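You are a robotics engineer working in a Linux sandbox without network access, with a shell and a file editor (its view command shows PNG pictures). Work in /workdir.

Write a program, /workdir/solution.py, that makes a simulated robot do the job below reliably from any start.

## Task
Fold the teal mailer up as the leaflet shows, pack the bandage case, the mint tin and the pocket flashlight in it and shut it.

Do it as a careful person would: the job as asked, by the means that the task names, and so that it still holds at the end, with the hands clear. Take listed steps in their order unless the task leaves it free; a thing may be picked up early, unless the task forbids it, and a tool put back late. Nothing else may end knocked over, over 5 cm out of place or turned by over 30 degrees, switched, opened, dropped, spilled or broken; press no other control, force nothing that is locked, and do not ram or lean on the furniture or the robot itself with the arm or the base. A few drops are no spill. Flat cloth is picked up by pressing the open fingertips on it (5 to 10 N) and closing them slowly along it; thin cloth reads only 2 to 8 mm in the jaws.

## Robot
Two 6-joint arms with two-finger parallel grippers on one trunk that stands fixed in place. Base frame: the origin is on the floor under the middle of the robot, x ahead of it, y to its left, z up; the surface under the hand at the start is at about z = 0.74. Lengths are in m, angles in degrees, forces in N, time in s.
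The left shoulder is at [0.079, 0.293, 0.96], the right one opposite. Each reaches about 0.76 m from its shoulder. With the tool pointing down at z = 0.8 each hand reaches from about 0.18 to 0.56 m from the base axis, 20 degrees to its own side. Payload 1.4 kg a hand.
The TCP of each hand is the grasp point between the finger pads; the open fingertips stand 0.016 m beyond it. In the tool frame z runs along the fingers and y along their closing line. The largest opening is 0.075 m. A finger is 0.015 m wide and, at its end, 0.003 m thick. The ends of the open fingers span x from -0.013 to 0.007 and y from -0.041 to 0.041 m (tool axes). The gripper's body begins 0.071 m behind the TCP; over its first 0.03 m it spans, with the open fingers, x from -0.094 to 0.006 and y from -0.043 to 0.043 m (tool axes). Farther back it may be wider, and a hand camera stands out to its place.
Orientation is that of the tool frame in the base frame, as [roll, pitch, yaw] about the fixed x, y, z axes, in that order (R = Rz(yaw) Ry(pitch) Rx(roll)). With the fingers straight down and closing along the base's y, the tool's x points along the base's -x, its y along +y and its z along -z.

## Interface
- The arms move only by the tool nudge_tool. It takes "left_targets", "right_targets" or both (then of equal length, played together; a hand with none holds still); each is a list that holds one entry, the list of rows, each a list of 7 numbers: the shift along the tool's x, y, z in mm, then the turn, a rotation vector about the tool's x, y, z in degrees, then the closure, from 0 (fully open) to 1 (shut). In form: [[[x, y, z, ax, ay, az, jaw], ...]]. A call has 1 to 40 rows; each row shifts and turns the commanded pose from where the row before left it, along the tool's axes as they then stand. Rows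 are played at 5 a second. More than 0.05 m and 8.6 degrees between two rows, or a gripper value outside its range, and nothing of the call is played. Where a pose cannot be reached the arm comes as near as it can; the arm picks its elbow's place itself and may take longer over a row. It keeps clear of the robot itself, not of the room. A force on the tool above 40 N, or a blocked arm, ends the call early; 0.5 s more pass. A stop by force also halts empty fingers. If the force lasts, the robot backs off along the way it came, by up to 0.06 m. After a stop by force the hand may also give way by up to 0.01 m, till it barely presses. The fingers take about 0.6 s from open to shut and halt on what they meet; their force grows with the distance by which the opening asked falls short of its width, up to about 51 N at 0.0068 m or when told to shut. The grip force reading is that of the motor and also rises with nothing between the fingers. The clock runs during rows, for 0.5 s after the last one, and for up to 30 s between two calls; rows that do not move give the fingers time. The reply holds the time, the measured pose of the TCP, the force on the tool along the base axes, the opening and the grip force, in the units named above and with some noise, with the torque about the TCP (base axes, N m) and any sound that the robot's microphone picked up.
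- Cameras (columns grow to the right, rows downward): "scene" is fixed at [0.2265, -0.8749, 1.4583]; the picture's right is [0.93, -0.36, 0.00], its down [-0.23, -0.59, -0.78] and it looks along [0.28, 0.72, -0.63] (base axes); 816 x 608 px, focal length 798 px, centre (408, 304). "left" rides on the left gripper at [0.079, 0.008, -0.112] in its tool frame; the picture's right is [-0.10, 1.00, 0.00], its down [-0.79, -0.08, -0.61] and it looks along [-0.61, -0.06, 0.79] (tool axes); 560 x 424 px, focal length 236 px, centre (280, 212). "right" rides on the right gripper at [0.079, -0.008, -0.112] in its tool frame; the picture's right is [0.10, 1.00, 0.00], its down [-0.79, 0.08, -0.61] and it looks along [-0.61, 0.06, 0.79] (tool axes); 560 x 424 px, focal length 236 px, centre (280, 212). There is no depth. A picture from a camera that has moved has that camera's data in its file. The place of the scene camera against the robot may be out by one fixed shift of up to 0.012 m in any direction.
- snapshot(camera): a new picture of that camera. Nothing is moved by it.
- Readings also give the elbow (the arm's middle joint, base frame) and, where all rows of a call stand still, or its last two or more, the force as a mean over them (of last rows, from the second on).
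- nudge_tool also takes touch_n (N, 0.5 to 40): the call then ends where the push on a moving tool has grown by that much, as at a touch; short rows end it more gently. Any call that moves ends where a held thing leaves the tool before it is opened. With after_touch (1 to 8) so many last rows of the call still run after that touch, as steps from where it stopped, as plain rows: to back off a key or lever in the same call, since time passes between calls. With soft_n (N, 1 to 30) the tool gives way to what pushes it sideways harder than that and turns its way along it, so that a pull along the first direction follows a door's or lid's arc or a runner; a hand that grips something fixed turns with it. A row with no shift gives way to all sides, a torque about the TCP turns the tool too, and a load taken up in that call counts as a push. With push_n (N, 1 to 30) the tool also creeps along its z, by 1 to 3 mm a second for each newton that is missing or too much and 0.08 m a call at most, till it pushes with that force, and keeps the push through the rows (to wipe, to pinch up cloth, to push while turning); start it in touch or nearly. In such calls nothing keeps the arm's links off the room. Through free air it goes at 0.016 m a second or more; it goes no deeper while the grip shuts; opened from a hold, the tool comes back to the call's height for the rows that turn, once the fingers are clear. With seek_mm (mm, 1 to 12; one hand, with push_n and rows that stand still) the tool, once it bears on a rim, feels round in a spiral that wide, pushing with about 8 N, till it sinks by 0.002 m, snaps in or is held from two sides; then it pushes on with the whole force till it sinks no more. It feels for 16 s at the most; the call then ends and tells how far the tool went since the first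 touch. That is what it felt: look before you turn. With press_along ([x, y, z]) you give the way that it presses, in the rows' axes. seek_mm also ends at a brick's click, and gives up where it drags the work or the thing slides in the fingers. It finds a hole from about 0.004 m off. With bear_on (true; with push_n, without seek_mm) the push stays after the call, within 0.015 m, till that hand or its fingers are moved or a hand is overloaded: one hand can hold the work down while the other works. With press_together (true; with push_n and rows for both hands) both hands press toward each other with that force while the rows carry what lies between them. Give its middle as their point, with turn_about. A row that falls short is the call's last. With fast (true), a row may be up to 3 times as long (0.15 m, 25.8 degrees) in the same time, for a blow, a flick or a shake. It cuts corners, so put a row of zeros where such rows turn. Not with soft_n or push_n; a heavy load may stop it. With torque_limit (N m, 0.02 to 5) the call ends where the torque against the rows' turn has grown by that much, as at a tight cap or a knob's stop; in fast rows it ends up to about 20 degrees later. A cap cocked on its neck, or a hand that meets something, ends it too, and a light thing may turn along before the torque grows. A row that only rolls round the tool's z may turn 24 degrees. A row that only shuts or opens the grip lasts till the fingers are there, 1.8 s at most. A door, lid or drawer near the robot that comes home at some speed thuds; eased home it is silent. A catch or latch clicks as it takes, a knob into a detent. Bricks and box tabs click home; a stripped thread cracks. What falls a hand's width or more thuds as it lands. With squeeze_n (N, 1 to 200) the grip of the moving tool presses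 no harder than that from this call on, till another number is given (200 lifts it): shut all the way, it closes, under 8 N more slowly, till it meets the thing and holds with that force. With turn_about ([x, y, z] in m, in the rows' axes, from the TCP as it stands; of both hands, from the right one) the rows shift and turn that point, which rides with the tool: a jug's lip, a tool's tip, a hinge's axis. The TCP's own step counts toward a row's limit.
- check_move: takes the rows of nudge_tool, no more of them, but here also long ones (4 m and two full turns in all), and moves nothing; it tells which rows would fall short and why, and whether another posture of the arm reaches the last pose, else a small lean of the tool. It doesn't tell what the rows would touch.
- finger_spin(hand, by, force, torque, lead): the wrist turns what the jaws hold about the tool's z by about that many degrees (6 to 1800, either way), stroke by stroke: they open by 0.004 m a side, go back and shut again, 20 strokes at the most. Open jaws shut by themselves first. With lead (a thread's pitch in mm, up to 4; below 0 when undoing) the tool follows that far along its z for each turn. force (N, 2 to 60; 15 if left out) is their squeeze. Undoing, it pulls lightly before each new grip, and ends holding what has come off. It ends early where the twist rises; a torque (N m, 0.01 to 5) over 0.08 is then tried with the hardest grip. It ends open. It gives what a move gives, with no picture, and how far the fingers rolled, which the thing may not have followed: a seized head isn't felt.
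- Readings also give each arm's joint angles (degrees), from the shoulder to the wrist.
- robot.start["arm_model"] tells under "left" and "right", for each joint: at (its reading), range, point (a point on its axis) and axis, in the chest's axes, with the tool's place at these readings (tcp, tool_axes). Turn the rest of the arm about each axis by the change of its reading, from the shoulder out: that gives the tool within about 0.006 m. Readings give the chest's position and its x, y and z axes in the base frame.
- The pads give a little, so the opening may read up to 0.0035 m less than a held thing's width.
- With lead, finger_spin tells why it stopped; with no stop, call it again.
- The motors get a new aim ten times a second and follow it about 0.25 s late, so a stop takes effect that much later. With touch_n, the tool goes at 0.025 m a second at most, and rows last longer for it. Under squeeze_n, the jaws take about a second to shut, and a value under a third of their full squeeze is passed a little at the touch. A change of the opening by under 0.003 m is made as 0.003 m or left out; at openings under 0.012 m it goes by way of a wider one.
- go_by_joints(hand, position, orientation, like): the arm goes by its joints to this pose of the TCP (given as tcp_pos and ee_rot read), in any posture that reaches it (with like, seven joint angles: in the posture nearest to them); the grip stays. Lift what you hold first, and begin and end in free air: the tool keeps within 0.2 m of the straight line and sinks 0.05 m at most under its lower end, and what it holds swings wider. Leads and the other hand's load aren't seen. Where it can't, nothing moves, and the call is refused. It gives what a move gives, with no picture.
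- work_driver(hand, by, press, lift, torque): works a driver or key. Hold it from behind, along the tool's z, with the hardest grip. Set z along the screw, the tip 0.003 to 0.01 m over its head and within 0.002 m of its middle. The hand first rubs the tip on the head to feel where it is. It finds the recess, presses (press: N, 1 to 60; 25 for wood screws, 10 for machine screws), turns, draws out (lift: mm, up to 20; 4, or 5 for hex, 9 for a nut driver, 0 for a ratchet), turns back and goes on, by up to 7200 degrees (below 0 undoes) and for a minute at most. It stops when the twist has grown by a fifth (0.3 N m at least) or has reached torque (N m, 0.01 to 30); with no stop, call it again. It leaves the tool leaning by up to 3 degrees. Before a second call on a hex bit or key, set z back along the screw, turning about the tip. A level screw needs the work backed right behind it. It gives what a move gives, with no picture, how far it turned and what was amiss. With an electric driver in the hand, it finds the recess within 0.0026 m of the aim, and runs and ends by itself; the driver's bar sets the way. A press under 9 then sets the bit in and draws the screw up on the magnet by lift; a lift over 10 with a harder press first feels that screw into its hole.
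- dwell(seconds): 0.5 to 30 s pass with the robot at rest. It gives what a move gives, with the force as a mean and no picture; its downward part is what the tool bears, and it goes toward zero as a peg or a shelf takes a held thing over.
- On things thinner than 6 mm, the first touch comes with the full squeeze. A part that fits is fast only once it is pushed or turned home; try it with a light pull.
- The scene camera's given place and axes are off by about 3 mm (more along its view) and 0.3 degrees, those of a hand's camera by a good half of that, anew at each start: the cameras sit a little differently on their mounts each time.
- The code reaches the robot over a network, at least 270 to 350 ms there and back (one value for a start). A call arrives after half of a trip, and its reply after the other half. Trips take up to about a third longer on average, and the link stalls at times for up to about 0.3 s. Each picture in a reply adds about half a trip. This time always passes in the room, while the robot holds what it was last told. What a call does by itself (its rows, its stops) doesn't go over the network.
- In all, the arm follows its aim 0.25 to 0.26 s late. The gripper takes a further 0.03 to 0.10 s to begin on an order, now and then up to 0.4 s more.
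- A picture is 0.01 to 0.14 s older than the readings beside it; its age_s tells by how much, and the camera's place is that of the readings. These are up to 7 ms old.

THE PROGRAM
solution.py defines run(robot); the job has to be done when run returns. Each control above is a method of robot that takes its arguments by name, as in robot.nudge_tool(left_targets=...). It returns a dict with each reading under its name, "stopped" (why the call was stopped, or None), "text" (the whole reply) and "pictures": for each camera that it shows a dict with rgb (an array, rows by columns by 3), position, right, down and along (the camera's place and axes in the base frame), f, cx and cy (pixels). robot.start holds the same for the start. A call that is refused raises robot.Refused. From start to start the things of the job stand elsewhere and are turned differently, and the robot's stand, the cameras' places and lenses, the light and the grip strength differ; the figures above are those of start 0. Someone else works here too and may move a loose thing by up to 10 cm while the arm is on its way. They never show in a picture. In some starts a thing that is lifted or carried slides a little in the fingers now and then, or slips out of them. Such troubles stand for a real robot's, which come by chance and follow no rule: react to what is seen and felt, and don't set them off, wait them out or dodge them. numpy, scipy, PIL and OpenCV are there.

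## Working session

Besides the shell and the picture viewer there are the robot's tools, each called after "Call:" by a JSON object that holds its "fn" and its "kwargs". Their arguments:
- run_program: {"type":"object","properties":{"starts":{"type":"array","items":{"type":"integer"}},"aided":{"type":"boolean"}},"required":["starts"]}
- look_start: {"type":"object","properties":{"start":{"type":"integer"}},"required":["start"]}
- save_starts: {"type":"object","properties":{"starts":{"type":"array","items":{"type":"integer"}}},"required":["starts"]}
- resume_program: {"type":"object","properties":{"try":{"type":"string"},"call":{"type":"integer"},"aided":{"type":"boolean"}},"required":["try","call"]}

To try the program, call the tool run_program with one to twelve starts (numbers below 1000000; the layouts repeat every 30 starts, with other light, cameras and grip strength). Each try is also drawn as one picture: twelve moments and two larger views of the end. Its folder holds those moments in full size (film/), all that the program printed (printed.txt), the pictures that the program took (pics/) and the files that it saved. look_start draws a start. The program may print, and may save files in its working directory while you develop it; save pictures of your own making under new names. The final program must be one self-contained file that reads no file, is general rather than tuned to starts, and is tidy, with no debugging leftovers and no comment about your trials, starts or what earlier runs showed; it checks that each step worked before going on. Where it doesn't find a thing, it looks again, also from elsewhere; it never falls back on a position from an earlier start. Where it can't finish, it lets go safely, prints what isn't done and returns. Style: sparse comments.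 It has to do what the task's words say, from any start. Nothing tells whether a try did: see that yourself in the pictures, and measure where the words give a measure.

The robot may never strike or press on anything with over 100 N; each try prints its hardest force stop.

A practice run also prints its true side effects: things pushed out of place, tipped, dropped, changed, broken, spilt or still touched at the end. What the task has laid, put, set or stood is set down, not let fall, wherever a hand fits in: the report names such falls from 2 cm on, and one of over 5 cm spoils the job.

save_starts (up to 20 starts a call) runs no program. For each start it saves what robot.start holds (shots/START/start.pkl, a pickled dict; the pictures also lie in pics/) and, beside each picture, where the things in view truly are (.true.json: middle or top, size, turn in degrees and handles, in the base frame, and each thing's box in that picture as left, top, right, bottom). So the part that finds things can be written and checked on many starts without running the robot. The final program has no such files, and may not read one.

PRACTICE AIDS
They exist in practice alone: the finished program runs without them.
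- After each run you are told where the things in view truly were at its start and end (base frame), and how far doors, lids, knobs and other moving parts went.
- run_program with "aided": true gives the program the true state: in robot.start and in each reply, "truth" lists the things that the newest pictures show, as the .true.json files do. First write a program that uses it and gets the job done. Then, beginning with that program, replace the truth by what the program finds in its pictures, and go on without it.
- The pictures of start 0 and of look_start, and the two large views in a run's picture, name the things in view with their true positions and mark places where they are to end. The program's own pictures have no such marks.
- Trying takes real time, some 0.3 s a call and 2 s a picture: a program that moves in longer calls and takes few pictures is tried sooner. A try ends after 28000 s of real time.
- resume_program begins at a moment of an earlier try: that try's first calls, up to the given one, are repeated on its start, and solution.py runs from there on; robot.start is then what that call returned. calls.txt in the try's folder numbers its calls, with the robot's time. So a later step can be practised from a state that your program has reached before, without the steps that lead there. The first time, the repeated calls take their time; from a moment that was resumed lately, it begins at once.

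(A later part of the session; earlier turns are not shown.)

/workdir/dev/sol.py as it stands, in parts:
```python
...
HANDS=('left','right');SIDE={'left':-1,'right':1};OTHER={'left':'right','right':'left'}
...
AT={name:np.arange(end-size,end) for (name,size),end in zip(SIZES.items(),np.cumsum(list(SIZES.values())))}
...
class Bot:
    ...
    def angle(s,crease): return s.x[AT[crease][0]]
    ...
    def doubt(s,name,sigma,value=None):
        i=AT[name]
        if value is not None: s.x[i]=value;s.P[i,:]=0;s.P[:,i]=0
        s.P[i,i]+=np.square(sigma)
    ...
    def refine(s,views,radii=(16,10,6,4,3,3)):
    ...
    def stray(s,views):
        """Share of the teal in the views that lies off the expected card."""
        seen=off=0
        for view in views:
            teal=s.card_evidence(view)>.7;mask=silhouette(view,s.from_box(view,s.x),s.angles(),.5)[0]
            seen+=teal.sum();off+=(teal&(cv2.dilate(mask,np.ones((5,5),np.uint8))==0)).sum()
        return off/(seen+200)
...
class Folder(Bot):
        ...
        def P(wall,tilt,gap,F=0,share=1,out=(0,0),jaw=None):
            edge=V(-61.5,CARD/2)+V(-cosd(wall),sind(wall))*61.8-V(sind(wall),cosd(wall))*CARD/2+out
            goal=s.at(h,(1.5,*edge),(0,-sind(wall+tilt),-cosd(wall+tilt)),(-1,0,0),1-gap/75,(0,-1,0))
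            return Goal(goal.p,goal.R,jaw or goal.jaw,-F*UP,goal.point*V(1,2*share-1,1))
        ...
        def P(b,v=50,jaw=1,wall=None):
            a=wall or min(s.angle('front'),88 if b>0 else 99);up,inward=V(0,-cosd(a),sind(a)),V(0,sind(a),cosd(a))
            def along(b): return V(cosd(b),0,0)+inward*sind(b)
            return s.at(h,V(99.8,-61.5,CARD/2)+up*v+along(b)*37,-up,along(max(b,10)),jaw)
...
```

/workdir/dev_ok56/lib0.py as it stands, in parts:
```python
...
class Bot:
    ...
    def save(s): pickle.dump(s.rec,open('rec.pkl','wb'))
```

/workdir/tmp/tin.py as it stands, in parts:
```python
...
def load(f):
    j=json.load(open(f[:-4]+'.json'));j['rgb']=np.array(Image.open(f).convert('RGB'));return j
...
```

```bash
cd /workdir; python3 tmp/build.py; cat src/b_vis.py | head -120; grep -n "def choices" -A8 src/a_geo.py src/b_vis.py | cut -c1-220
```

```text
ITEMS={'bandage case':(358,85,52),'mint tin':(136,60,42),'pocket flashlight':(47,76,28)}
ITEM_HEIGHT=16
def white_level(picture):
    pixels=np.asarray(picture['rgb'],float).reshape(-1,3);light=pixels.mean(1)
    plain=(light>70)&(np.ptp(pixels,axis=1)<.3*light)
    return np.median(pixels[plain],0) if plain.sum()>500 else np.full(3,135.)
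class View:
    """A picture with its camera; R and p are the camera's best known pose."""
    def __init__(s,name,picture,white):
        s.name=name;s.f=picture['f'];s.centre=V(picture['cx'],picture['cy'])-.5
        s.p=s.p0=np.array(picture['position'])*1000
        s.R=s.R0=Rotation.from_matrix(np.stack([picture['right'],picture['down'],picture['along']],1)).as_matrix()
        s.image=(np.asarray(picture['rgb'])/white).astype(np.float32);r,g,b=np.moveaxis(s.image,2,0)
        s.light=s.image.mean(2);s.chroma=(g+b)/2-r;s.h,s.w=s.light.shape
        s.teal=2*(np.minimum(g,b)-r-np.maximum(0,g-b-.05))/(g+b+.15)
        s.clear=np.clip((s.light-.4)/.25,0,1);s.maps={}
    def project(s,X,pose=None):
        R,p=pose or (s.R,s.p);Y=(X-p)@R
        return Y[...,:2]/np.maximum(Y[...,2:],1e-3)*s.f+s.centre,Y[...,2]
    def ground(s,pixel,height):
        d=s.R@V(*(pixel-s.centre)/s.f,1);return s.p+d*(TABLE+height-s.p[2])/min(d[2],-1e-3)
    def blobs(s,item):
        hue,saturation,value=np.moveaxis(cv2.cvtColor(cv2.GaussianBlur(s.image,(0,0),.6),cv2.COLOR_RGB2HSV),2,0)
        mask=np.uint8((abs(wrap(hue-ITEMS[item][0]))<16)&(saturation>.33)&(value>.25))
        mask=cv2.morphologyEx(mask,cv2.MORPH_CLOSE,np.ones((5,5),np.uint8))
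        return [cv2.convexHull(c) for c in cv2.findContours(mask,cv2.RETR_EXTERNAL,cv2.CHAIN_APPROX_NONE)[0] if cv2.contourArea(c)>30]
    def evidence(s,kind):
        """Per pixel: 1 where the kind's colour shows, -1 where it doesn't, 0 where the dark robot may hide it."""
        if kind not in s.maps:
            if kind in ITEMS:
                shows=np.zeros((s.h,s.w),np.float32)
                for hull in s.blobs(kind): cv2.fillConvexPoly(shows,hull,1)
            else: shows=np.clip((s.teal-{'card':.16,'print':.06}[kind])/.14,0,1)
            s.maps[kind]=np.pad(cv2.GaussianBlur(shows-(1-shows)*s.clear,(0,0),1.2),1)
        return s.maps[kind]
    def sample(s,kind,X):
        pixel=np.clip(s.project(X)[0]+1,0,(s.w+1,s.h+1)).astype(np.float32)
        return cv2.remap(s.evidence(kind),pixel,None,cv2.INTER_LINEAR)
def seek(views,kind,shape,centre,span,step,rounds=3,pull=0):
    """The pose on the table at which a shape's weighted points fit the views best, and the score per view."""
    points,weights=shape;best,span,step=V(*centre),V(*span),V(*step)
    for _ in range(rounds):
        xs,ys,yaws=(b+np.arange(-round(r/d),round(r/d)+1)*d for b,r,d in zip(best,span,step))
        shifts=grid(xs,ys,[0]);away=pull*np.hypot(*(shifts[:,:2]-centre[:2]).T);top=-np.inf
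        for yaw in yaws:
            X=posed(points,(0,0,yaw))+shifts[:,None];scores=np.array([v.sample(kind,X)@weights for v in views])
            total=scores.sum(0)-away-2*pull*abs(yaw-centre[2]);i=total.argmax()
            if total[i]>top: top,best,each=total[i],V(*shifts[i,:2],yaw),scores[:,i]
        span,step=step,step/3
    return best,each
def weighted(inside,outside=()):
    weights=[np.full(len(part),sign/len(part)) for part,sign in((inside,1),(outside,-1)) if len(part)]
    return np.vstack([inside,*outside]),np.concatenate(weights)/len(weights)
def blank_shape():
    """Points on the flat blank, and points of the table close around it."""
    inside=card_points(dict.fromkeys(CREASES,0),40);around=grid(np.arange(-288,289,24),np.arange(-168,361,24),[0])
    gaps=np.linalg.norm(around[:,None,:2]-np.vstack([*(edge[0] for edge in EDGES.values()),inside[:,:2]]),axis=-1).min(1)
    return weighted(inside,around[(gaps>22)&(gaps<50)])
def item_shape(item):
    _,length,width=ITEMS[item]
    rims=[border(rectangle(length/2-d,width/2-d,z),8)[0] for d,z in((1.5,1),(1.5,ITEM_HEIGHT-1),(8,8))]
    return weighted(np.vstack(rims),border(rectangle(length/2+20,width/2+20,8),14)[0])
def find_item(views,item):
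    """The item's pose and a score up to 1, from the view that shows it best."""
    found=None,0
    for view in views:
        for hull in sorted(view.blobs(item),key=cv2.contourArea)[-4:]:
            p=view.ground(hull[:,0].mean(0),10)
            if not(100<p[0]<900 and abs(p[1])<750): continue
            pose,score=seek([view],item,item_shape(item),(*p[:2],0),(30,30,90),(3,3,6),2)
            if score[0]>found[1]: found=pose,score[0]
    return found
def on_leaflet(u,v):
    """Points of the leaning leaflet; its frame starts at the left foot, X along the foot."""
    P=grid(u,v);return np.c_[P[:,0],P[:,1]*cosd(60),P[:,1]*sind(60)]
def leaflet_shape():
    drawn=[on_leaflet((85,108,131),(33,48,63)),on_leaflet((260,285,310,335,363),(13,41,70)),on_leaflet((58,160,262),(130,150)),on_leaflet((60,160,262,365),(225,))]
    plain=[on_leaflet((15,40,180,205,240,383,408),(15,45,75)),on_leaflet((265,310,355),(88,)),on_leaflet((110,212,340,390),(120,160))]
    return weighted(np.vstack(drawn),np.vstack(plain))
def silhouette(view,pose,angles,scale):
    """Mask of the card as a camera at pose, in the box's frame, sees it, and each panel's seen face."""
    R,p=pose;mask=np.zeros((round(view.h*scale),round(view.w*scale)),np.uint8);faces={}
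    for name,(Q,t) in frames(angles).items():
        z=CARD*((p-t)@Q[:,2]>CARD/2);corners=PANELS[name][3]
        Y=(np.c_[corners,np.full(len(corners),z)]@Q.T+t-p)@R;kept=[]
        for a,b in zip(Y,np.roll(Y,-1,0)):
            if a[2]>=15: kept.append(a)
            if (a[2]>=15)!=(b[2]>=15): kept.append(a+(b-a)*(15-a[2])/(b[2]-a[2]))
        if len(kept)>2:
            Y=np.array(kept);pixels=(Y[:,:2]/Y[:,2:]*view.f+view.centre+.5)*scale-.5
            cv2.fillPoly(mask,[np.round(pixels*8).astype(np.int32)],1,shift=3);faces[name]=Q,t,z
    return mask,faces
def outline(view,pose,angles):
    """Along the card's silhouette: panel names, points of the flat blank, pixels and outward normals."""
    mask,faces=silhouette(view,pose,angles,2);parts=[(np.zeros(0,str),np.zeros((0,3)),np.zeros((0,2)),np.zeros((0,2)))]
    for name,(Q,t,z) in faces.items():
        points,tangents=EDGES[name];flat=np.c_[points,np.full(len(points),z)];X=flat@Q.T+t
        pixels,depth=view.project(X,pose);along=view.project(X+tangents@Q.T[:2],pose)[0]-pixels
        normals=along[:,::-1]*V(-1,1)/(np.hypot(*along.T)[:,None]+1e-9)*(1 if z else -1)
        keep=(depth>25)&(pixels>3).all(1)&(pixels<(view.w-4,view.h-4)).all(1)
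        for gap in(1.5,3):
            at=np.round(np.clip((pixels+gap*normals)*2+.5,0,V(*mask.shape[::-1])-1)).astype(int);keep&=mask[at[:,1],at[:,0]]==0
        parts.append((np.full(keep.sum(),name),flat[keep],pixels[keep],normals[keep]))
    return [np.concatenate(column) for column in zip(*parts)]
def find_edges(view,pixels,normals,radius):
    """Offsets along the normals to the nearest step from card to background, and where there is one."""
    ds=.5 if radius<8 else 1;offsets=np.arange(-radius-3,radius+3.01,ds);k,j,n=int(3/ds),int(1/ds),len(offsets)
    line=pixels[:,None]+offsets[None,:,None]*normals[:,None]
    teal,chroma,light=(map_coordinates(a,[line[...,1],line[...,0]],order=1,mode='nearest') for a in(view.teal,view.chroma,view.light))
    drop=chroma[:,k-j:n-k-j]-chroma[:,k+j:n-k+j];offsets=offsets[k:-k]
    edge=(teal[:,:-2*k]>.25)&(teal[:,2*k:]<.17)&(light[:,2*k:]>.65*light[:,:-2*k])&(drop>.06)
    edge[:,1:]&=drop[:,1:]>=drop[:,:-1];edge[:,:-1]&=drop[:,:-1]>=drop[:,1:];edge[:,[0,-1]]=False
    rows=np.arange(len(pixels));i=np.where(edge,abs(offsets),1e9).argmin(1);found=edge[rows,i];i=np.clip(i,1,len(offsets)-2)
    a,b,c=drop[rows,i-1],drop[rows,i],drop[rows,i+1]
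    return offsets[i]+ds*np.clip(.5*(a-c)/np.minimum(a-2*b+c,-1e-6),-1,1),found
def table_edge(views,xs=np.arange(226,340,2.)):
    """The x of the table's near edge: the last straight step in colour across the views, if they show one."""
    X=grid(np.arange(-450,451,6.),xs,[TABLE])[:,[1,0,2]].reshape(-1,len(xs),3);steps=[]
    for view in views:
        pixels=view.project(X)[0].astype(np.float32)
src/a_geo.py:98:def choices(crease):
src/a_geo.py-99-    """Angles that a crease may have. The lid goes with its tuck: free, or leaning on the inside of the front wall."""
src/a_geo.py-100-    if crease!='lid': return [{crease:a} for a in range(-40*('ear' in crease),100 if crease=='front' else 125,5)]
src/a_geo.py-101-    pairs=[*grid(range(-20,61,5),range(0,111,10)),*((a,90-a+np.degrees(np.arccos((lid_corner(a)[0]+58)/64))) for a in range(60,91,5))]
src/a_geo.py-102-    return [{'lid':lid,'tuck':tuck} for lid,tuck in pairs]
src/a_geo.py-103-def card_points(angles,step=24):
src/a_geo.py-104-    """Points spread over the card and round its panels."""
src/a_geo.py-105-    out=[]
src/a_geo.py-106-    for name,(R,t) in frames(angles).items():
```

```bash
cd /workdir; sed -n 1,104p src/a_geo.py | cut -c1-240 | sed -n 55,104p; cat > tmp/lidtest.py <<'E'
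import sys,glob,pickle;sys.path.insert(0,'/workdir/dev')
from sol import *
class Off(Job):
    def __init__(s,d): s.__dict__.update(d)
    def log(s,*a): pass
for d in sys.argv[1:]:
    cks=sorted(glob.glob(d+'/ck_*.pkl'))
    c=pickle.load(open(cks[-1],'rb'))
    if 'views' not in c or c['T'].get('lid',{}).get('now',0)<70: continue
    s=Off(c);x0,P0=s.x.copy(),s.P.copy();out=[]
    for a in(90,80):
        s.x,s.P=x0.copy(),P0.copy();s.doubt('lid',10,a);s.doubt('tuck',1,179.5-a);s.doubt('box',(5,5,3))
        for v in s.views: s.doubt(v.name,1 if v.name in HANDS else 0)
        s.refine(s.views);out.append(f"{s.angle('lid'):.1f}+{s.angle('back')-90:.1f}±{s.P[AT['lid'][0],AT['lid'][0]]**.5:.1f} st{s.stray(s.views)*100:.1f}")
    print(d[5:],c['T']['lid']['now'],f"{x0[AT['lid'][0]]:.1f}",out)
E
python3 tmp/lidtest.py runs/108* runs/112* runs/11[456]* runs/12[0-3]*
```

```text
            J=J*weight[:,None];step=np.linalg.solve(J.T@J+.02*np.eye(6),J.T@error);q=q+step*min(1,20/np.abs(step).max())
        return q,norm(error)
    def nearest(s,p,R,q):
        """As solve, but off the joints' limits and a straight elbow, at the cost of the tool's tilt."""
        def error(q): p1,R1=s.pose(q);return np.r_[p-p1,logR(R@R1.T)/2]
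        low,high=s.range[:,0]+V(2,2,26,2,2,2),s.range[:,1]-2;free=s.solve(p,R,q)[0]
        return free if ((low<free)&(free<high)).all() else least_squares(error,np.clip(q,low+.1,high-.1),bounds=(low,high),max_nfev=25).x
    def margin(s,q): return min((q-s.range[:,0]).min(),(s.range[:,1]-q).min())
def arc(x,y,r,a0,a1,n=5): return [tuple(V(x,y)+r*ray(a)) for a in np.linspace(a0,a1,n)]
def blank():
    """Each panel's parent, crease point, outward direction and outline. X is right, Y toward the lid."""
    panels={'base':(None,None,None,[(-103.2,-61.5),(103.2,-61.5),(103.2,61.5),(-103.2,61.5)]),
       'front':('base',(0,-61.5),(0,-1),[(-99.8,-61.5),(-99.8,-132)]+arc(0,-132,10,180,0,7)+[(99.8,-132),(99.8,-61.5)]),
       'back':('base',(0,61.5),(0,1),[(-99.8,61.5),(99.8,61.5),(99.8,132.6),(-99.8,132.6)]),
       'lid':('back',(0,132.6),(0,1),[(-92.2,132.6),(92.2,132.6),(92.2,252),(-92.2,252)]),
       'tuck':('lid',(0,252),(0,1),[(-88,252),(88,252)]+arc(68,296,20,0,90)+arc(-68,296,20,90,180))}
    ear=[(99.8,64.5),(158,64.5),(158,115),(137,129),(99.8,129)]
    sides={'front ear':('front',[(x,-y) for x,y in np.roll(ear,-1,0)[::-1]]),'back ear':('back',ear),
        'outer':('base',[(103.2,-61.5),(174.3,-61.5),(174.3,61.5),(103.2,61.5)]),
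        'top':('outer',[(174.3,-61.5),(181.1,-61.5),(181.1,61.5),(174.3,61.5)]),
        'inner':('top',[(181.1,-58.5),(251,-56),(251,56),(181.1,58.5)]),
        'wing':('lid',[(92.2,135.6),(102.2,136.6),(119.2,144.6),(138.2,162.6),(154.2,185.6),(155.2,222.6),(92.2,243.6)])}
    for hand,side in SIDE.items():
        for name,(parent,outline) in sides.items():
            parent=f'{hand} {parent}' if parent in sides else parent
            panels[f'{hand} {name}']=(parent,(side*outline[0][0],0),(side,0),[(side*x,y) for x,y in outline][::side])
    return {name:(*panel[:3],np.array(panel[3])) for name,panel in panels.items()}
PANELS=blank();CREASES=list(PANELS)[1:]
EDGES={name:border(panel[3],6) for name,panel in PANELS.items()}
def frames(angles):
    """Turn and shift that take each panel from the flat blank to its folded place."""
    out={'base':(np.eye(3),np.zeros(3))}
    for name in CREASES:
        parent,crease,outward,_=PANELS[name];R,t=out[parent]
        Q=rv(V(outward[1],-outward[0],0)*angles[name]);c=V(*crease,CARD/2);out[name]=R@Q,t+R@(c-Q@c)
    return out
def fold(names,flat,angles):
    out=np.empty_like(flat)
    for name,(R,t) in frames(angles).items(): mine=names==name;out[mine]=flat[mine]@R.T+t
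    return out
def swung(a): return V(-sind(a),cosd(a))
HINGE=V(61.5,72.3)
def lid_corner(a): return HINGE+119.4*swung(a)
def choices(crease):
    """Angles that a crease may have. The lid goes with its tuck: free, or leaning on the inside of the front wall."""
    if crease!='lid': return [{crease:a} for a in range(-40*('ear' in crease),100 if crease=='front' else 125,5)]
    pairs=[*grid(range(-20,61,5),range(0,111,10)),*((a,90-a+np.degrees(np.arccos((lid_corner(a)[0]+58)/64))) for a in range(60,91,5))]
    return [{'lid':lid,'tuck':tuck} for lid,tuck in pairs]
def card_points(angles,step=24):
    """Points spread over the card and round its panels."""
108_start106 91.2 90.1 ['95.4+-1.5±9.6 st0.1', '87.2+-1.5±0.5 st0.1']
108_start60 91.2 90.0 ['91.8+-2.0±9.6 st0.0', '87.3+-2.0±0.4 st0.0']
108_start66 91.2 90.0 ['92.4+-1.5±9.9 st0.0', '86.7+-1.5±0.6 st0.0']
108_start85 91.2 90.0 ['87.8+-1.8±0.5 st0.0', '87.7+-1.8±0.5 st0.0']
112_start100 91.1 90.1 ['93.6+-1.7±9.6 st0.1', '87.3+-1.7±0.5 st0.1']
112_start61 91.2 90.1 ['92.7+-1.4±9.7 st0.0', '85.3+-1.4±0.5 st0.0']
112_start67 91.2 90.2 ['97.2+-1.6±8.8 st0.0', '87.1+-1.6±0.5 st0.0']
112_start68 91.1 90.0 ['93.4+-1.1±9.8 st0.0', '87.2+-1.1±0.5 st0.0']
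112_start71 91.2 90.0 ['93.5+-1.7±9.5 st0.1', '87.2+-1.7±0.4 st0.1']
112_start72 91.1 90.0 ['92.7+-1.6±9.9 st0.0', '87.0+-1.6±0.5 st0.0']
112_start73 91.2 90.1 ['93.2+-1.8±9.5 st0.0', '87.1+-1.8±0.4 st0.0']
112_start74 76.3 114.6 ['93.7+-1.8±9.4 st1.6', '79.0+-1.8±0.5 st1.0']
112_start75 91.2 90.0 ['91.2+-1.8±9.7 st0.0', '86.9+-1.8±0.4 st0.0']
112_start77 91.2 90.0 ['96.5+-1.6±9.2 st0.1', '87.3+-1.6±0.5 st0.1']
112_start78 91.2 88.2 ['87.6+-2.0±0.4 st0.0', '87.5+-2.0±0.4 st0.0']
112_start80 91.1 90.0 ['92.2+-1.6±9.8 st0.0', '87.5+-1.6±0.5 st0.0']
114_start74 91.2 90.2 ['94.2+-1.8±9.5 st0.7', '87.7+-1.8±0.5 st0.7']
115_start74 91.5 89.4 ['93.0+-1.7±9.7 st1.3', '87.7+-1.7±0.5 st1.3']
116_start74 91.5 89.3 ['89.3+-1.6±0.8 st1.6', '83.8+-1.6±0.7 st1.7']
120_start76 90.9 88.3 ['87.6+-2.0±0.5 st3.0', '85.8+-2.1±0.6 st3.0']
120_start82 90.2 90.1 ['94.0+-1.4±9.8 st0.0', '87.3+-1.4±0.4 st0.0']
121_start76 91.1 88.3 ['87.9+-2.2±0.5 st3.3', '85.8+-2.2±0.7 st3.1']
122_start76 80.9 83.8 ['83.5+-2.1±0.4 st0.4', '83.1+-2.1±0.4 st0.4']
123_start76 91.2 87.4 ['95.9+-1.9±9.7 st0.4', '86.9+-1.9±0.5 st0.5']
```

```bash
cd /workdir; cat > solution.py <<'E'
import numpy as np
from scipy.spatial.transform import Rotation
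def show(tag,r):
    print(tag,[(t['name'].replace('teal mailer ',''),t.get('now')) for t in r.get('truth') or [] if 'now' in t and any(k in t['name'] for k in('lid','tuck'))])
def run(robot):
    R=Rotation.from_euler('xyz',robot.start['right_ee_rot'],degrees=True).as_matrix()
    def up(d,n): return robot.nudge_tool(right_targets=[[[*map(float,R.T@np.array([0,0,d/n])),0,0,0,0]]*n+[[0,0,0,0,0,0,0]]*3])
    up(70,24);show('slow, no dwell',robot.snapshot(camera='scene'))
E
```

```text
(no output)
```

Call:
{"fn": "resume_program", "kwargs": {"try": "124_start95", "call": 490, "aided": true}}

```text
start 95: the program ran to its end; ended at 918 s after 2 calls; force stops 0; side effects: none; picture: runs/128_start95/film.png
truly, at the start (base frame, m): teal mailer middle [0.352, 0.007, 0.741], turned -99.0 degrees; bandage case middle [0.259, 0.272, 0.748], turned 116.0 degrees; teal mailer inside top [0.356, 0.006, 0.743], turned -99.0 degrees; mint tin middle [0.608, 0.246, 0.748], turned -155.0 degrees; pocket flashlight middle [0.355, -0.313, 0.748], turned 157.0 degrees; teal mailer left front ear middle [0.278, 0.148, 0.741], turned to -0.0 degrees (shut 90.0, open 0.0); teal mailer left outer wall middle [0.374, 0.144, 0.741], turned to 0.0 degrees (shut 90.0, open 0.0); teal mailer left wall top middle [0.381, 0.182, 0.741], turned to 0.0 degrees (shut 90.0, open 0.0); teal mailer front wall middle [0.257, 0.022, 0.741], turned to 0.0 degrees (shut 90.0, open 0.0); teal mailer left inner wall middle [0.387, 0.22, 0.741], turned to 0.0 degrees (shut 90.0, open 0.0); teal mailer right front ear middle [0.237, -0.104, 0.741], turned to -0.0 degrees (shut 90.0, open 0.0); teal mailer left back ear middle [0.467, 0.117, 0.741], turned to 0.0 degrees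 (shut 90.0, open 0.0); teal mailer right outer wall middle [0.33, -0.13, 0.741], turned to 0.0 degrees (shut 90.0, open 0.0); teal mailer right wall top middle [0.324, -0.169, 0.741], turned to 0.0 degrees (shut 90.0, open 0.0); teal mailer back wall middle [0.448, -0.009, 0.741], turned to -0.0 degrees (shut 90.0, open 0.0); teal mailer right inner wall middle [0.317, -0.206, 0.741], turned to 0.0 degrees (shut 90.0, open 0.0)
truly, at the end (base frame, m): teal mailer middle [0.382, -0.013, 0.741], turned -75.0 degrees; teal mailer front wall middle [0.322, -0.029, 0.777], turned to 89.3 degrees (shut 90.0, open 0.0); teal mailer tuck flap middle [0.325, -0.028, 0.776], turned to 88.6 degrees (shut 90.0, open 0.0); teal mailer lid middle [0.382, -0.013, 0.81], turned to 91.1 degrees (shut 90.0, open 0.0); teal mailer back wall middle [0.44, 0.003, 0.777], turned to 91.1 degrees (shut 90.0, open 0.0); teal mailer left inner wall middle [0.357, 0.08, 0.778], turned to 91.0 degrees (shut 90.0, open 0.0); teal mailer left lid wing middle [0.359, 0.077, 0.784], turned to 89.2 degrees (shut 90.0, open 0.0); teal mailer right front ear middle [0.374, -0.119, 0.776], turned to 89.6 degrees (shut 90.0, open 0.0); teal mailer left outer wall middle [0.355, 0.087, 0.777], turned to 89.6 degrees (shut 90.0, open 0.0); teal mailer right wall top middle [0.407, -0.11, 0.813], turned to 89.1 degrees (shut 90.0, open 0.0); teal mailer right lid wing middle [0.406, -0.102, 0.784], turned to 89.5 degrees (shut 90.0, open 0.0); teal mailer left wall top middle [0.356, 0.084, 0.813], turned to 88.4 degrees (shut 90.0, open 0.0); teal mailer right inner wall middle [0.406, -0.106, 0.778], turned to 90.3 degrees (shut 90.0, open 0.0); teal mailer right outer wall middle [0.408, -0.113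, 0.777], turned to 89.6 degrees (shut 90.0, open 0.0)
truly, parts that move: teal mailer left front ear turns from 90 (shut) to 0 (open) degrees: -0 at the start, -0 to -0 on the way, -0 at the end; teal mailer left outer wall turns from 90 (shut) to 0 (open) degrees: 0 at the start, 0 to 89.6 on the way, 89.6 at the end; teal mailer left wall top turns from 90 (shut) to 0 (open) degrees: 0 at the start, 0 to 88.4 on the way, 88.4 at the end; teal mailer front wall turns from 90 (shut) to 0 (open) degrees: 0 at the start, 0 to 89.3 on the way, 89.3 at the end; teal mailer left inner wall turns from 90 (shut) to 0 (open) degrees: 0 at the start, 0 to 91 on the way, 91 at the end; teal mailer right front ear turns from 90 (shut) to 0 (open) degrees: -0 at the start, -0 to 89.6 on the way, 89.6 at the end; teal mailer left back ear turns from 90 (shut) to 0 (open) degrees: 0 at the start, 0 to 0 on the way, 0 at the end; teal mailer right outer wall turns from 90 (shut) to 0 (open) degrees: 0 at the start, 0 to 89.6 on the way, 89.6 at the end
slow, no dwell [('tuck flap', 88.6), ('lid', 91.1), ('left lid wing', 89.2), ('right lid wing', 89.5)]
```

```bash
cd /workdir; cat > solution.py <<'E'
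def run(robot):
    r=robot.snapshot(camera='scene')
    print(robot.start['right_opening'],[(t['name'].replace('teal mailer ',''),t.get('now')) for t in r.get('truth') or [] if 'now' in t and any(k in t['name'] for k in('lid','tuck'))])
E
```

```text
(no output)
```

Call:
{"fn": "resume_program", "kwargs": {"try": "124_start95", "call": 486, "aided": true}}

```text
start 95: the program ran to its end; ended at 904 s after 1 calls; force stops 0; side effects: welcome box lid is still touched; welcome box flap is still touched; picture: runs/129_start95/film.png
truly, at the start (base frame, m): teal mailer middle [0.352, 0.007, 0.741], turned -99.0 degrees; bandage case middle [0.259, 0.272, 0.748], turned 116.0 degrees; teal mailer inside top [0.356, 0.006, 0.743], turned -99.0 degrees; mint tin middle [0.608, 0.246, 0.748], turned -155.0 degrees; pocket flashlight middle [0.355, -0.313, 0.748], turned 157.0 degrees; teal mailer left front ear middle [0.278, 0.148, 0.741], turned to -0.0 degrees (shut 90.0, open 0.0); teal mailer left outer wall middle [0.374, 0.144, 0.741], turned to 0.0 degrees (shut 90.0, open 0.0); teal mailer left wall top middle [0.381, 0.182, 0.741], turned to 0.0 degrees (shut 90.0, open 0.0); teal mailer front wall middle [0.257, 0.022, 0.741], turned to 0.0 degrees (shut 90.0, open 0.0); teal mailer left inner wall middle [0.387, 0.22, 0.741], turned to 0.0 degrees (shut 90.0, open 0.0); teal mailer right front ear middle [0.237, -0.104, 0.741], turned to -0.0 degrees (shut 90.0, open 0.0); teal mailer left back ear middle [0.467, 0.117, 0.741], turned to 0.0 degrees (shut 90.0, open 0.0); teal mailer right outer wall middle [0.33, -0.13, 0.741], turned to 0.0 degrees (shut 90.0, open 0.0); teal mailer right wall top middle [0.324, -0.169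, 0.741], turned to 0.0 degrees (shut 90.0, open 0.0); teal mailer back wall middle [0.448, -0.009, 0.741], turned to -0.0 degrees (shut 90.0, open 0.0); teal mailer right inner wall middle [0.317, -0.206, 0.741], turned to 0.0 degrees (shut 90.0, open 0.0)
truly, at the end (base frame, m): teal mailer middle [0.402, -0.001, 0.741], turned -76.0 degrees; bandage case middle [0.411, -0.01, 0.751], turned -163.0 degrees; teal mailer inside top [0.406, 0.0, 0.743], turned -76.0 degrees; mint tin middle [0.395, 0.05, 0.751], turned -164.0 degrees; pocket flashlight middle [0.423, -0.056, 0.751], turned -163.0 degrees; teal mailer tuck flap middle [0.375, -0.007, 0.862], turned to 131.9 degrees (shut 90.0, open 0.0); teal mailer lid middle [0.418, 0.003, 0.853], turned to 46.0 degrees (shut 90.0, open 0.0); teal mailer left back ear middle [0.41, 0.105, 0.775], turned to 89.6 degrees (shut 90.0, open 0.0); teal mailer back wall middle [0.461, 0.014, 0.777], turned to 91.1 degrees (shut 90.0, open 0.0); teal mailer left inner wall middle [0.379, 0.093, 0.778], turned to 91.0 degrees (shut 90.0, open 0.0); teal mailer left outer wall middle [0.377, 0.1, 0.777], turned to 89.6 degrees (shut 90.0, open 0.0); teal mailer right lid wing middle [0.423, -0.091, 0.834], turned to 89.5 degrees (shut 90.0, open 0.0); teal mailer front wall middle [0.343, -0.016, 0.777], turned to 90.1 degrees (shut 90.0, open 0.0); teal mailer left wall top middle [0.378, 0.097, 0.813], turned to 88.4 degrees (shut 90.0, open 0.0); teal mailer left lid wing middle [0.378, 0.089, 0.834], turned to 89.0 degrees (shut 90.0, open 0.0); teal mailer right wall top middle [0.427, -0.098, 0.813], turned to 89.1 degrees (shut 90.0, open 0.0)
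truly, parts that move: teal mailer left front ear turns from 90 (shut) to 0 (open) degrees: -0 at the start, -78.9 to 167.1 on the way, 89.6 at the end; teal mailer left outer wall turns from 90 (shut) to 0 (open) degrees: 0 at the start, 0 to 90.5 on the way, 89.6 at the end; teal mailer left wall top turns from 90 (shut) to 0 (open) degrees: 0 at the start, -0.6 to 90.5 on the way, 88.4 at the end; teal mailer front wall turns from 90 (shut) to 0 (open) degrees: 0 at the start, 0 to 161.7 on the way, 90.1 at the end; teal mailer left inner wall turns from 90 (shut) to 0 (open) degrees: 0 at the start, 0 to 138.2 on the way, 91 at the end; teal mailer right front ear turns from 90 (shut) to 0 (open) degrees: -0 at the start, -78.9 to 167.4 on the way, 89.6 at the end; teal mailer left back ear turns from 90 (shut) to 0 (open) degrees: 0 at the start, 0 to 172 on the way, 89.6 at the end; teal mailer right outer wall turns from 90 (shut) to 0 (open) degrees: 0 at the start, 0 to 90.5 on the way, 89.6 at the end
0.0396 [('tuck flap', 131.9), ('lid', 46.0), ('right lid wing', 89.5), ('left lid wing', 89.0)]
```

```bash
cd /workdir; cat > solution.py <<'E'
import numpy as np
from scipy.spatial.transform import Rotation
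def show(tag,r):
    print(tag,[(t['name'].replace('teal mailer ',''),t.get('now')) for t in r.get('truth') or [] if 'now' in t and any(k in t['name'] for k in('r lid','tuck'))])
def run(robot):
    R=Rotation.from_euler('xyz',robot.start['right_ee_rot'],degrees=True).as_matrix()
    def up(d,n): return robot.nudge_tool(right_targets=[[[*map(float,R.T@np.array([0,0,d/n])),0,0,0,0]]*n+[[0,0,0,0,0,0,0]]*3])
    for wait in(0,0,5,20):
        if wait: robot.dwell(seconds=wait)
        up(100,4);show(f'fast, dwell {wait}',robot.snapshot(camera='scene'));up(-50,3);up(-45,10);show('   pressed',robot.snapshot(camera='scene'));up(-5,1)
E
```

```text
(no output)
```

Call:
{"fn": "resume_program", "kwargs": {"try": "124_start95", "call": 490, "aided": true}}

```text
start 95: the program ran to its end; ended at 980 s after 26 calls; force stops 0; side effects: welcome box lid is still touched; picture: runs/130_start95/film.png
truly, at the start (base frame, m): teal mailer middle [0.352, 0.007, 0.741], turned -99.0 degrees; bandage case middle [0.259, 0.272, 0.748], turned 116.0 degrees; teal mailer inside top [0.356, 0.006, 0.743], turned -99.0 degrees; mint tin middle [0.608, 0.246, 0.748], turned -155.0 degrees; pocket flashlight middle [0.355, -0.313, 0.748], turned 157.0 degrees; teal mailer left front ear middle [0.278, 0.148, 0.741], turned to -0.0 degrees (shut 90.0, open 0.0); teal mailer left outer wall middle [0.374, 0.144, 0.741], turned to 0.0 degrees (shut 90.0, open 0.0); teal mailer left wall top middle [0.381, 0.182, 0.741], turned to 0.0 degrees (shut 90.0, open 0.0); teal mailer front wall middle [0.257, 0.022, 0.741], turned to 0.0 degrees (shut 90.0, open 0.0); teal mailer left inner wall middle [0.387, 0.22, 0.741], turned to 0.0 degrees (shut 90.0, open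 0.0); teal mailer right front ear middle [0.237, -0.104, 0.741], turned to -0.0 degrees (shut 90.0, open 0.0); teal mailer left back ear middle [0.467, 0.117, 0.741], turned to 0.0 degrees (shut 90.0, open 0.0); teal mailer right outer wall middle [0.33, -0.13, 0.741], turned to 0.0 degrees (shut 90.0, open 0.0); teal mailer right wall top middle [0.324, -0.169, 0.741], turned to 0.0 degrees (shut 90.0, open 0.0); teal mailer back wall middle [0.448, -0.009, 0.741], turned to -0.0 degrees (shut 90.0, open 0.0); teal mailer right inner wall middle [0.317, -0.206, 0.741], turned to 0.0 degrees (shut 90.0, open 0.0)
truly, at the end (base frame, m): teal mailer middle [0.38, -0.014, 0.741], turned -75.0 degrees; teal mailer front wall middle [0.32, -0.03, 0.777], turned to 89.4 degrees (shut 90.0, open 0.0); teal mailer tuck flap middle [0.323, -0.029, 0.776], turned to 88.1 degrees (shut 90.0, open 0.0); teal mailer lid middle [0.381, -0.014, 0.81], turned to 91.5 degrees (shut 90.0, open 0.0); teal mailer back wall middle [0.439, 0.001, 0.777], turned to 90.7 degrees (shut 90.0, open 0.0); teal mailer right front ear middle [0.373, -0.12, 0.776], turned to 89.6 degrees (shut 90.0, open 0.0); teal mailer left lid wing middle [0.358, 0.076, 0.784], turned to 89.2 degrees (shut 90.0, open 0.0); teal mailer right wall top middle [0.406, -0.111, 0.813], turned to 89.1 degrees (shut 90.0, open 0.0); teal mailer left outer wall middle [0.354, 0.086, 0.777], turned to 89.6 degrees (shut 90.0, open 0.0); teal mailer right lid wing middle [0.405, -0.103, 0.784], turned to 89.5 degrees (shut 90.0, open 0.0); teal mailer right inner wall middle [0.405, -0.107, 0.778], turned to 90.3 degrees (shut 90.0, open 0.0); teal mailer right outer wall middle [0.406, -0.114, 0.777], turned to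 89.6 degrees (shut 90.0, open 0.0); teal mailer left wall top middle [0.355, 0.083, 0.813], turned to 88.4 degrees (shut 90.0, open 0.0)
truly, parts that move: teal mailer left front ear turns from 90 (shut) to 0 (open) degrees: -0 at the start, -0 to -0 on the way, -0 at the end; teal mailer left outer wall turns from 90 (shut) to 0 (open) degrees: 0 at the start, 0 to 89.6 on the way, 89.6 at the end; teal mailer left wall top turns from 90 (shut) to 0 (open) degrees: 0 at the start, 0 to 88.4 on the way, 88.4 at the end; teal mailer front wall turns from 90 (shut) to 0 (open) degrees: 0 at the start, 0 to 89.4 on the way, 89.4 at the end; teal mailer left inner wall turns from 90 (shut) to 0 (open) degrees: 0 at the start, 0 to 91 on the way, 91 at the end; teal mailer right front ear turns from 90 (shut) to 0 (open) degrees: -0 at the start, -0 to 89.6 on the way, 89.6 at the end; teal mailer left back ear turns from 90 (shut) to 0 (open) degrees: 0 at the start, 0 to 0 on the way, 0 at the end; teal mailer right outer wall turns from 90 (shut) to 0 (open) degrees: 0 at the start, 0 to 89.6 on the way, 89.6 at the end
fast, dwell 0 [('lid', 91.1), ('tuck flap', 88.6)]
   pressed [('tuck flap', 88.1), ('lid', 91.5)]
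fast, dwell 0 [('tuck flap', 90.6), ('lid', 89.0)]
   pressed [('tuck flap', 88.1), ('lid', 91.5)]
fast, dwell 5 [('lid', 91.5), ('tuck flap', 88.1)]
   pressed [('tuck flap', 88.1), ('lid', 91.5)]
fast, dwell 20 [('lid', 91.5), ('tuck flap', 88.1)]
   pressed [('tuck flap', 88.1), ('lid', 91.5)]
```

View /workdir/runs/124_start98/film.png

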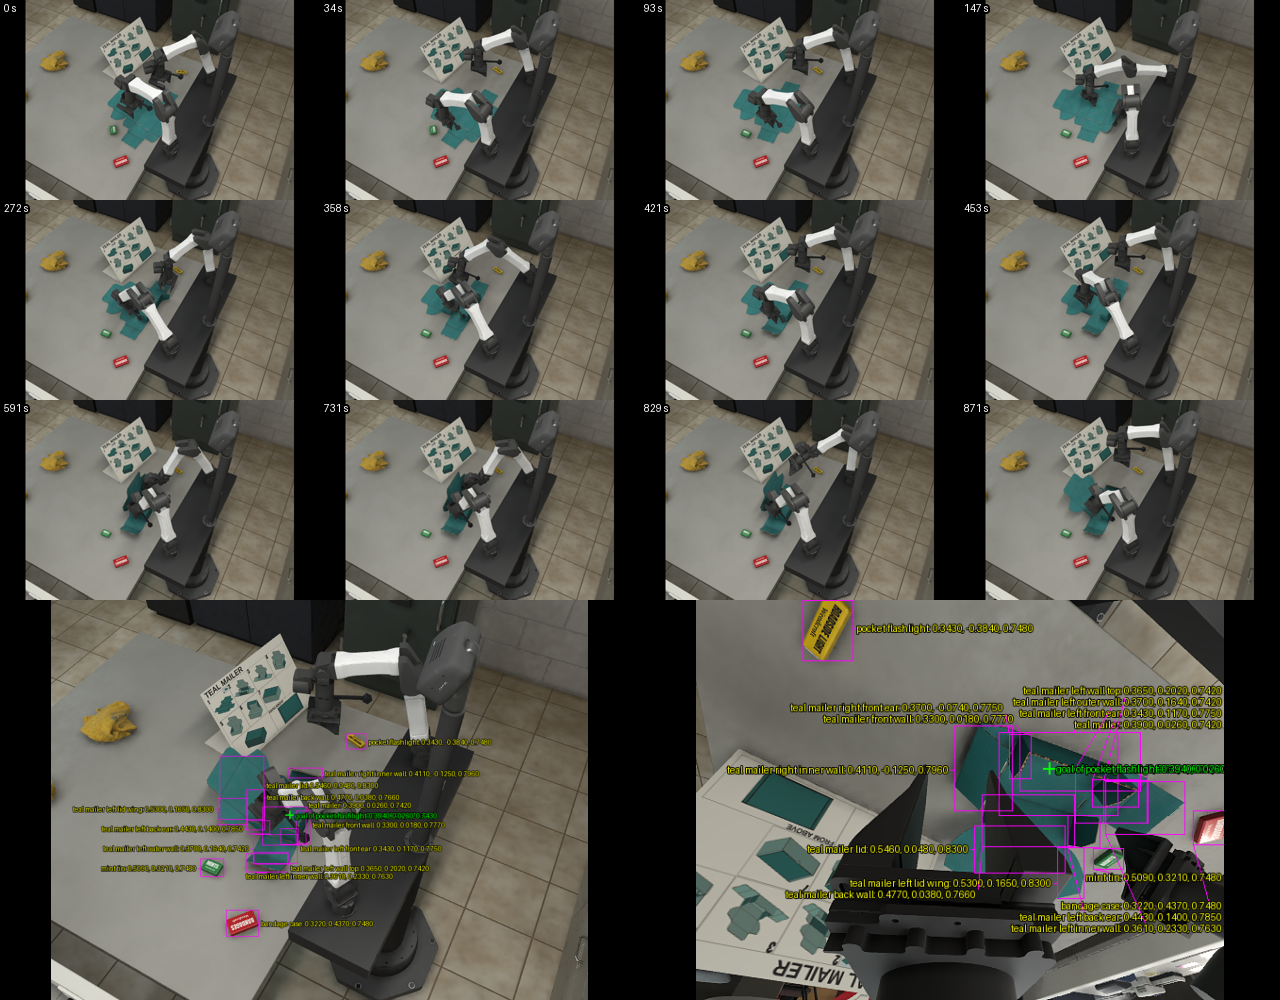

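```bash
cd /workdir; sed -n '235,405p' runs/124_start98/calls.txt | awk '{printf "%s:%s:%s ", $1,$2,substr($4,1,2)}'; echo; ls runs/124_start98/pics | grep png | tail -32 | tr '\n' ' '; for d in runs/112_* runs/120_*; do echo "== $d"; sed -n '/CK.*rolled/,/ ear (/p' $d/log.txt | grep -E "pinched|gap|open|press" | head -5 | cut -c1-130; done
```

```text
235:468.9:nu 236:470.0:nu 237:471.1:nu 238:473.3:nu 239:475.8:nu 240:479.5:nu 241:481.4:nu 242:481.7:sn 243:482.2:sn 244:484.0:nu 245:485.0:nu 246:486.1:nu 247:488.3:nu 248:490.4:nu 249:493.1:nu 250:494.5:nu 251:496.5:nu 252:498.5:nu 253:498.8:sn 254:499.3:sn 255:501.4:nu 256:503.8:nu 257:505.7:nu 258:507.6:nu 259:509.7:nu 260:511.3:nu 261:513.2:nu 262:514.4:nu 263:515.6:nu 264:517.2:nu 265:518.6:nu 266:519.9:nu 267:521.7:nu 268:523.6:nu 269:525.9:nu 270:527.7:nu 271:529.1:nu 272:531.8:nu 273:534.9:nu 274:540.7:dw 275:543.4:nu 276:545.9:nu 277:547.8:nu 278:551.3:nu 279:557.1:dw 280:559.7:nu 281:562.1:nu 282:563.8:nu 283:567.2:nu 284:573.1:dw 285:575.8:nu 286:578.2:nu 287:579.9:nu 288:581.2:nu 289:584.9:nu 290:590.8:dw 291:593.5:nu 292:595.9:nu 293:597.6:nu 294:601.1:nu 295:606.9:dw 296:609.5:nu 297:612.5:nu 298:614.1:nu 299:617.6:nu 300:623.4:dw 301:626.0:nu 302:628.5:nu 303:629.9:nu 304:633.4:nu 305:639.2:dw 306:641.9:nu 307:644.9:nu 308:646.3:nu 309:649.8:nu 310:655.6:dw 311:658.3:nu 312:660.8:nu 313:662.4:nu 314:665.9:nu 315:671.7:dw 316:674.4:nu 317:676.8:nu 318:678.5:nu 319:680.0:nu 320:681.9:nu 321:685.3:nu 322:691.1:dw 323:693.8:nu 324:696.4:nu 325:698.1:nu 326:701.5:nu 327:707.3:dw 328:710.0:nu 329:712.3:nu 330:714.1:nu 331:715.8:nu 332:719.3:nu 333:725.1:dw 334:727.8:nu 335:730.8:nu 336:732.2:nu 337:735.7:nu 338:741.6:dw 339:744.2:nu 340:747.4:nu 341:749.6:nu 342:751.1:nu 343:752.5:nu 344:754.2:nu 345:757.7:nu 346:763.5:dw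 347:766.2:nu 348:771.0:nu 349:772.3:nu 350:777.1:nu 351:778.1:go 352:778.5:sn 353:779.0:sn 354:782.8:nu 355:784.2:nu 356:784.5:sn 357:785.0:sn 358:787.4:nu 359:788.9:nu 360:790.3:nu 361:791.7:nu 362:792.9:nu 363:794.2:nu 364:795.6:nu 365:796.9:nu 366:798.2:nu 367:799.7:nu 368:800.9:nu 369:802.2:nu 370:804.0:nu 371:805.5:nu 372:806.9:nu 373:808.5:nu 374:809.7:nu 375:810.9:nu 376:815.0:nu 377:816.2:nu 378:821.7:nu 379:822.0:sn 380:822.5:sn 381:826.7:nu 382:828.7:nu 383:829.1:sn 384:829.5:sn 385:831.9:nu 386:833.4:nu 387:834.8:nu 388:836.3:nu 389:837.9:nu 390:839.3:nu 391:841.2:nu 392:842.4:nu 393:843.7:nu 394:845.1:nu 395:847.0:nu 396:848.4:nu 397:850.8:nu 398:853.1:nu 399:856.9:nu 400:858.2:nu 401:862.6:nu 402:863.0:sn 403:863.5:sn 404:867.5:nu 405:871.1:nu 
218_scene.png 219_left.png 226_scene.png 227_left.png 230_scene.png 231_left.png 232_right.png 235_scene.png 236_right.png 242_scene.png 243_right.png 246_scene.png 247_left.png 248_right.png 250_scene.png 251_left.png 258_scene.png 259_right.png 267_scene.png 268_left.png 278_scene.png 279_right.png 385_scene.png 386_right.png 389_scene.png 390_right.png 412_scene.png 413_right.png 416_scene.png 417_right.png 435_scene.png 436_right.png == runs/112_start100
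  pinched 14 (99,-36,85) tab 96.9,2.7 o90.4 t61 g8.7/21 F2,-3,20 FW89 BW88
  gap 9.5 tab 95.7,2.9 o90.4 t59 g10.1/2 F1,-1,3 FW89 BW90
  press tab 96.8,0.4 o89.7 t82 g9.8/2 F-2,0,26 FW89 BW90
  open tab 96.4,0.1 o89.6 t84 g13.7/0 F-3,1,27 FW89 BW90
  pinched 14 (-98,-39,83) tab 96.8,2.4 o90.3 t64 g9.2/7 F0,-4,20 FW89 BW88
== runs/112_start61
  pinched 14 (97,-36,85) tab 96.8,2.6 o90.3 t62 g9.1/10 F1,-3,21 FW90 BW88
  gap 9.5 tab 96.6,2.7 o90.3 t62 g9.3/1 F-1,-2,4 FW90 BW88
  press tab 96.8,0.3 o89.7 t83 g9.6/2 F-0,-2,26 FW90 BW88
  open tab 96.8,-0.2 o89.6 t88 g13.4/0 F-2,-2,27 FW90 BW88
  pinched 14 (-102,-39,84) tab 94.2,3.2 o90.4 t56 g11.3/3 F1,-3,22 FW90 BW86
== runs/112_start67
  pinched 14 (97,-39,83) tab 96.9,1.7 o90.3 t71 g8.6/46 F2,-4,21 FW90 BW87
  gap 9.5 tab 96.9,2.2 o90.3 t66 g8.8/22 F0,-1,3 FW90 BW89
  press tab 96.9,2.2 o90.3 t66 g8.5/46 F2,-3,28 FW90 BW89
  open tab 93.3,1.9 o89.8 t70 g13.4/0 F-0,-2,28 FW90 BW89
  gap 9.8 tab 96.7,1.9 o90.3 t68 g9.5/3 F-0,0,3 FW90 BW89
== runs/112_start68
  pinched 14 (99,-39,83) tab 93.6,3.4 o90.4 t54 g11.2/5 F1,-1,18 FW86 BW87
  pinched 19 (100,-39,81) tab 96.8,2.8 o90.3 t60 g9.0/6 F-1,-1,21 FW86 BW87
  gap 9.5 tab 96.0,3.0 o90.4 t58 g9.6/6 F0,-0,1 FW86 BW87
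  press tab 96.8,0.7 o89.7 t80 g9.6/5 F-1,-3,26 FW86 BW87
  open tab 96.7,0.5 o89.7 t82 g13.2/0 F-1,-2,26 FW86 BW87
== runs/112_start71
  pinched 14 (98,-39,83) tab 96.9,2.7 o90.3 t61 g8.6/32 F1,-2,20 FW89 BW86
  gap 9.5 tab 96.6,2.8 o90.3 t60 g9.3/2 F-0,-2,3 FW89 BW86
  press tab 96.9,0.6 o89.7 t81 g9.3/3 F-1,-3,26 FW89 BW86
  open tab 96.6,-0.5 o89.6 t90 g14.1/0 F-1,-2,27 FW89 BW86
  pinched 14 (-101,-39,83) tab 96.9,2.9 o90.4 t59 g9.0/24 F2,-4,21 FW90 BW87
== runs/112_start72
  pinched 14 (98,-37,84) tab 96.8,2.5 o90.3 t63 g8.8/18 F1,-4,21 FW89 BW87
  gap 9.5 tab 96.3,2.8 o90.3 t60 g9.7/2 F-0,-1,4 FW89 BW87
  press tab 96.9,0.5 o89.7 t82 g9.6/1 F-1,-4,28 FW89 BW87
  open tab 96.9,0.2 o89.6 t84 g13.4/0 F-2,-4,27 FW89 BW87
  pinched 14 (-98,-38,83) tab 96.9,2.3 o90.3 t65 g9.4/8 F1,-4,21 FW89 BW86
== runs/112_start73
  pinched 14 (97,-39,81) tab 96.8,2.9 o90.4 t59 g8.7/12 F-1,-1,16 FW91 BW86
  gap 9.5 tab 96.4,3.0 o90.4 t58 g9.3/6 F1,-1,1 FW91 BW90
  press tab 96.8,1.4 o89.9 t74 g9.3/5 F-1,-2,25 FW91 BW91
  open tab 96.8,0.4 o89.7 t82 g13.9/0 F-3,-1,25 FW91 BW91
  pinched 14 (-100,-41,84) tab 91.0,3.9 o90.4 t51 g13.9/4 F2,-5,24 FW91 BW86
== runs/112_start74
  pinched 14 (99,-37,82) tab 94.4,3.3 o90.4 t56 g10.6/4 F0,-4,21 FW90 BW86
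  pinched 19 (100,-38,81) tab 96.8,2.8 o90.3 t61 g8.8/7 F-1,-4,24 FW90 BW86
  gap 9.5 tab 96.8,3.0 o90.4 t58 g8.6/21 F1,-1,2 FW90 BW86
  press tab 96.9,0.6 o89.7 t80 g9.4/6 F-0,-1,24 FW90 BW86
  open tab 95.6,0.6 o89.6 t81 g14.9/0 F-3,-0,25 FW90 BW86
== runs/112_start75
  pinched 14 (98,-36,82) tab 94.9,3.2 o90.4 t56 g10.2/5 F-0,-1,16 FW90 BW87
  pinched 19 (100,-36,81) tab 96.8,2.9 o90.4 t59 g8.6/22 F-0,-1,20 FW90 BW87
  gap 9.5 tab 96.8,3.0 o90.4 t58 g9.0/15 F0,0,1 FW90 BW90
  press tab 96.9,0.7 o89.7 t80 g9.6/1 F-2,-1,24 FW90 BW90
  open tab 95.7,0.5 o89.6 t82 g13.4/0 F-3,1,25 FW90 BW90
== runs/112_start77
  pinched 14 (100,-39,86) tab 96.8,2.6 o90.3 t62 g9.1/7 F2,-4,23 FW90 BW85
  gap 9.5 tab 96.8,2.6 o90.3 t62 g9.5/2 F1,-1,4 FW90 BW86
  press tab 96.9,0.7 o90.3 t79 g8.8/50 F3,-3,29 FW90 BW86
  open tab 96.8,-0.7 o90.0 t92 g13.9/1 F1,-2,27 FW90 BW88
  pinched 14 (-97,-41,85) tab 96.9,2.5 o90.3 t63 g8.8/29 F3,-5,26 FW90 BW88
== runs/112_start78
  pinched 14 (99,-37,84) tab 95.2,3.2 o90.4 t57 g10.1/4 F0,-2,19 FW90 BW87
  pinched 19 (100,-39,81) tab 96.7,2.7 o90.3 t61 g9.0/6 F-1,-1,24 FW90 BW87
  gap 9.5 tab 96.7,2.9 o90.4 t59 g9.2/6 F-0,-0,1 FW90 BW89
  press tab 96.9,0.7 o89.7 t80 g9.2/7 F-1,-2,26 FW90 BW90
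  open tab 96.8,0.3 o89.6 t83 g14.0/0 F-2,-2,27 FW90 BW90
== runs/112_start80
  pinched 14 (98,-39,84) tab 96.9,2.0 o90.3 t68 g8.7/25 F2,-5,23 FW89 BW84
  gap 9.5 tab 96.3,2.0 o90.3 t68 g9.9/1 F0,-2,4 FW89 BW84
  press tab 96.9,-0.0 o89.7 t86 g9.9/0 F-0,-2,27 FW89 BW84
  open tab 96.9,-0.6 o89.6 t91 g13.6/0 F-1,-3,28 FW89 BW84
  pinched 14 (-94,-40,81) tab 96.9,2.7 o90.3 t61 g9.0/13 F-0,-2,19 FW89 BW86
== runs/120_start76
  pinched 14 (98,-37,88) tab 96.9,2.5 o90.2 t63 g9.0/6 F-0,-3,22 FW89 BW86
  gap 9.5 tab 96.0,3.0 o90.4 t58 g9.7/4 F0,-1,3 FW89 BW88
  press tab 96.9,0.5 o89.7 t81 g9.4/4 F-2,-2,29 FW89 BW89
  open tab 95.7,0.3 o89.6 t83 g13.3/0 F-2,-3,28 FW89 BW89
  pinched 14 (-94,-39,83) tab 96.8,2.4 o90.3 t64 g9.0/25 F0,-4,21 FW89 BW87
== runs/120_start82
  pinched 14 (98,-39,86) tab 96.8,2.5 o90.3 t63 g8.5/35 F1,-4,21 FW90 BW87
  gap 9.5 tab 96.8,2.7 o90.3 t61 g8.3/58 F1,-2,4 FW90 BW88
  gap 9.8 tab 95.5,3.0 o90.4 t58 g10.0/3 F0,-1,2 FW90 BW89
  press tab 96.9,0.6 o89.7 t80 g9.7/1 F-1,-4,27 FW90 BW91
  open tab 96.8,0.1 o89.6 t85 g13.5/0 F-2,-3,27 FW90 BW91
```

```bash
cd /workdir; cat > solution.py <<'E'
import numpy as np
def run(robot):
    r=robot.start;print({k:r[k] for k in r if k.endswith(('pos','rot','force','opening'))})
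    T={}
    for c in('scene','left','right'):
        for t in robot.snapshot(camera=c).get('truth') or []: T[t['name'].replace('teal mailer ','')]=t
    print({k:t['now'] for k,t in T.items() if 'now' in t},T.get('teal mailer'))
    ray=lambda a:np.array([np.cos(np.radians(a)),np.sin(np.radians(a))]);o,t,i=(T['right '+n]['now'] for n in('outer wall','wall top','inner wall'))
    print(np.array([103.2,1.25])+71.1*ray(o)+6.8*ray(o+t)+72.9*ray(o+t+i))
E
python3 - <<'E'
from PIL import Image
d='runs/124_start98/pics/'
names=['267_scene','268_left','259_right','278_scene','279_right','386_right']
W=Image.new('RGB',(560*3,424*2))
for i,n in enumerate(names):
    im=Image.open(d+n+'.png')
    if 'scene' in n: im=im.crop((200,150,560,422)).resize((560,424),Image.LANCZOS)
    W.paste(im,(i%3*560,i//3*424))
W.save('tmp/v98.png')
E
```

```text
(no output)
```

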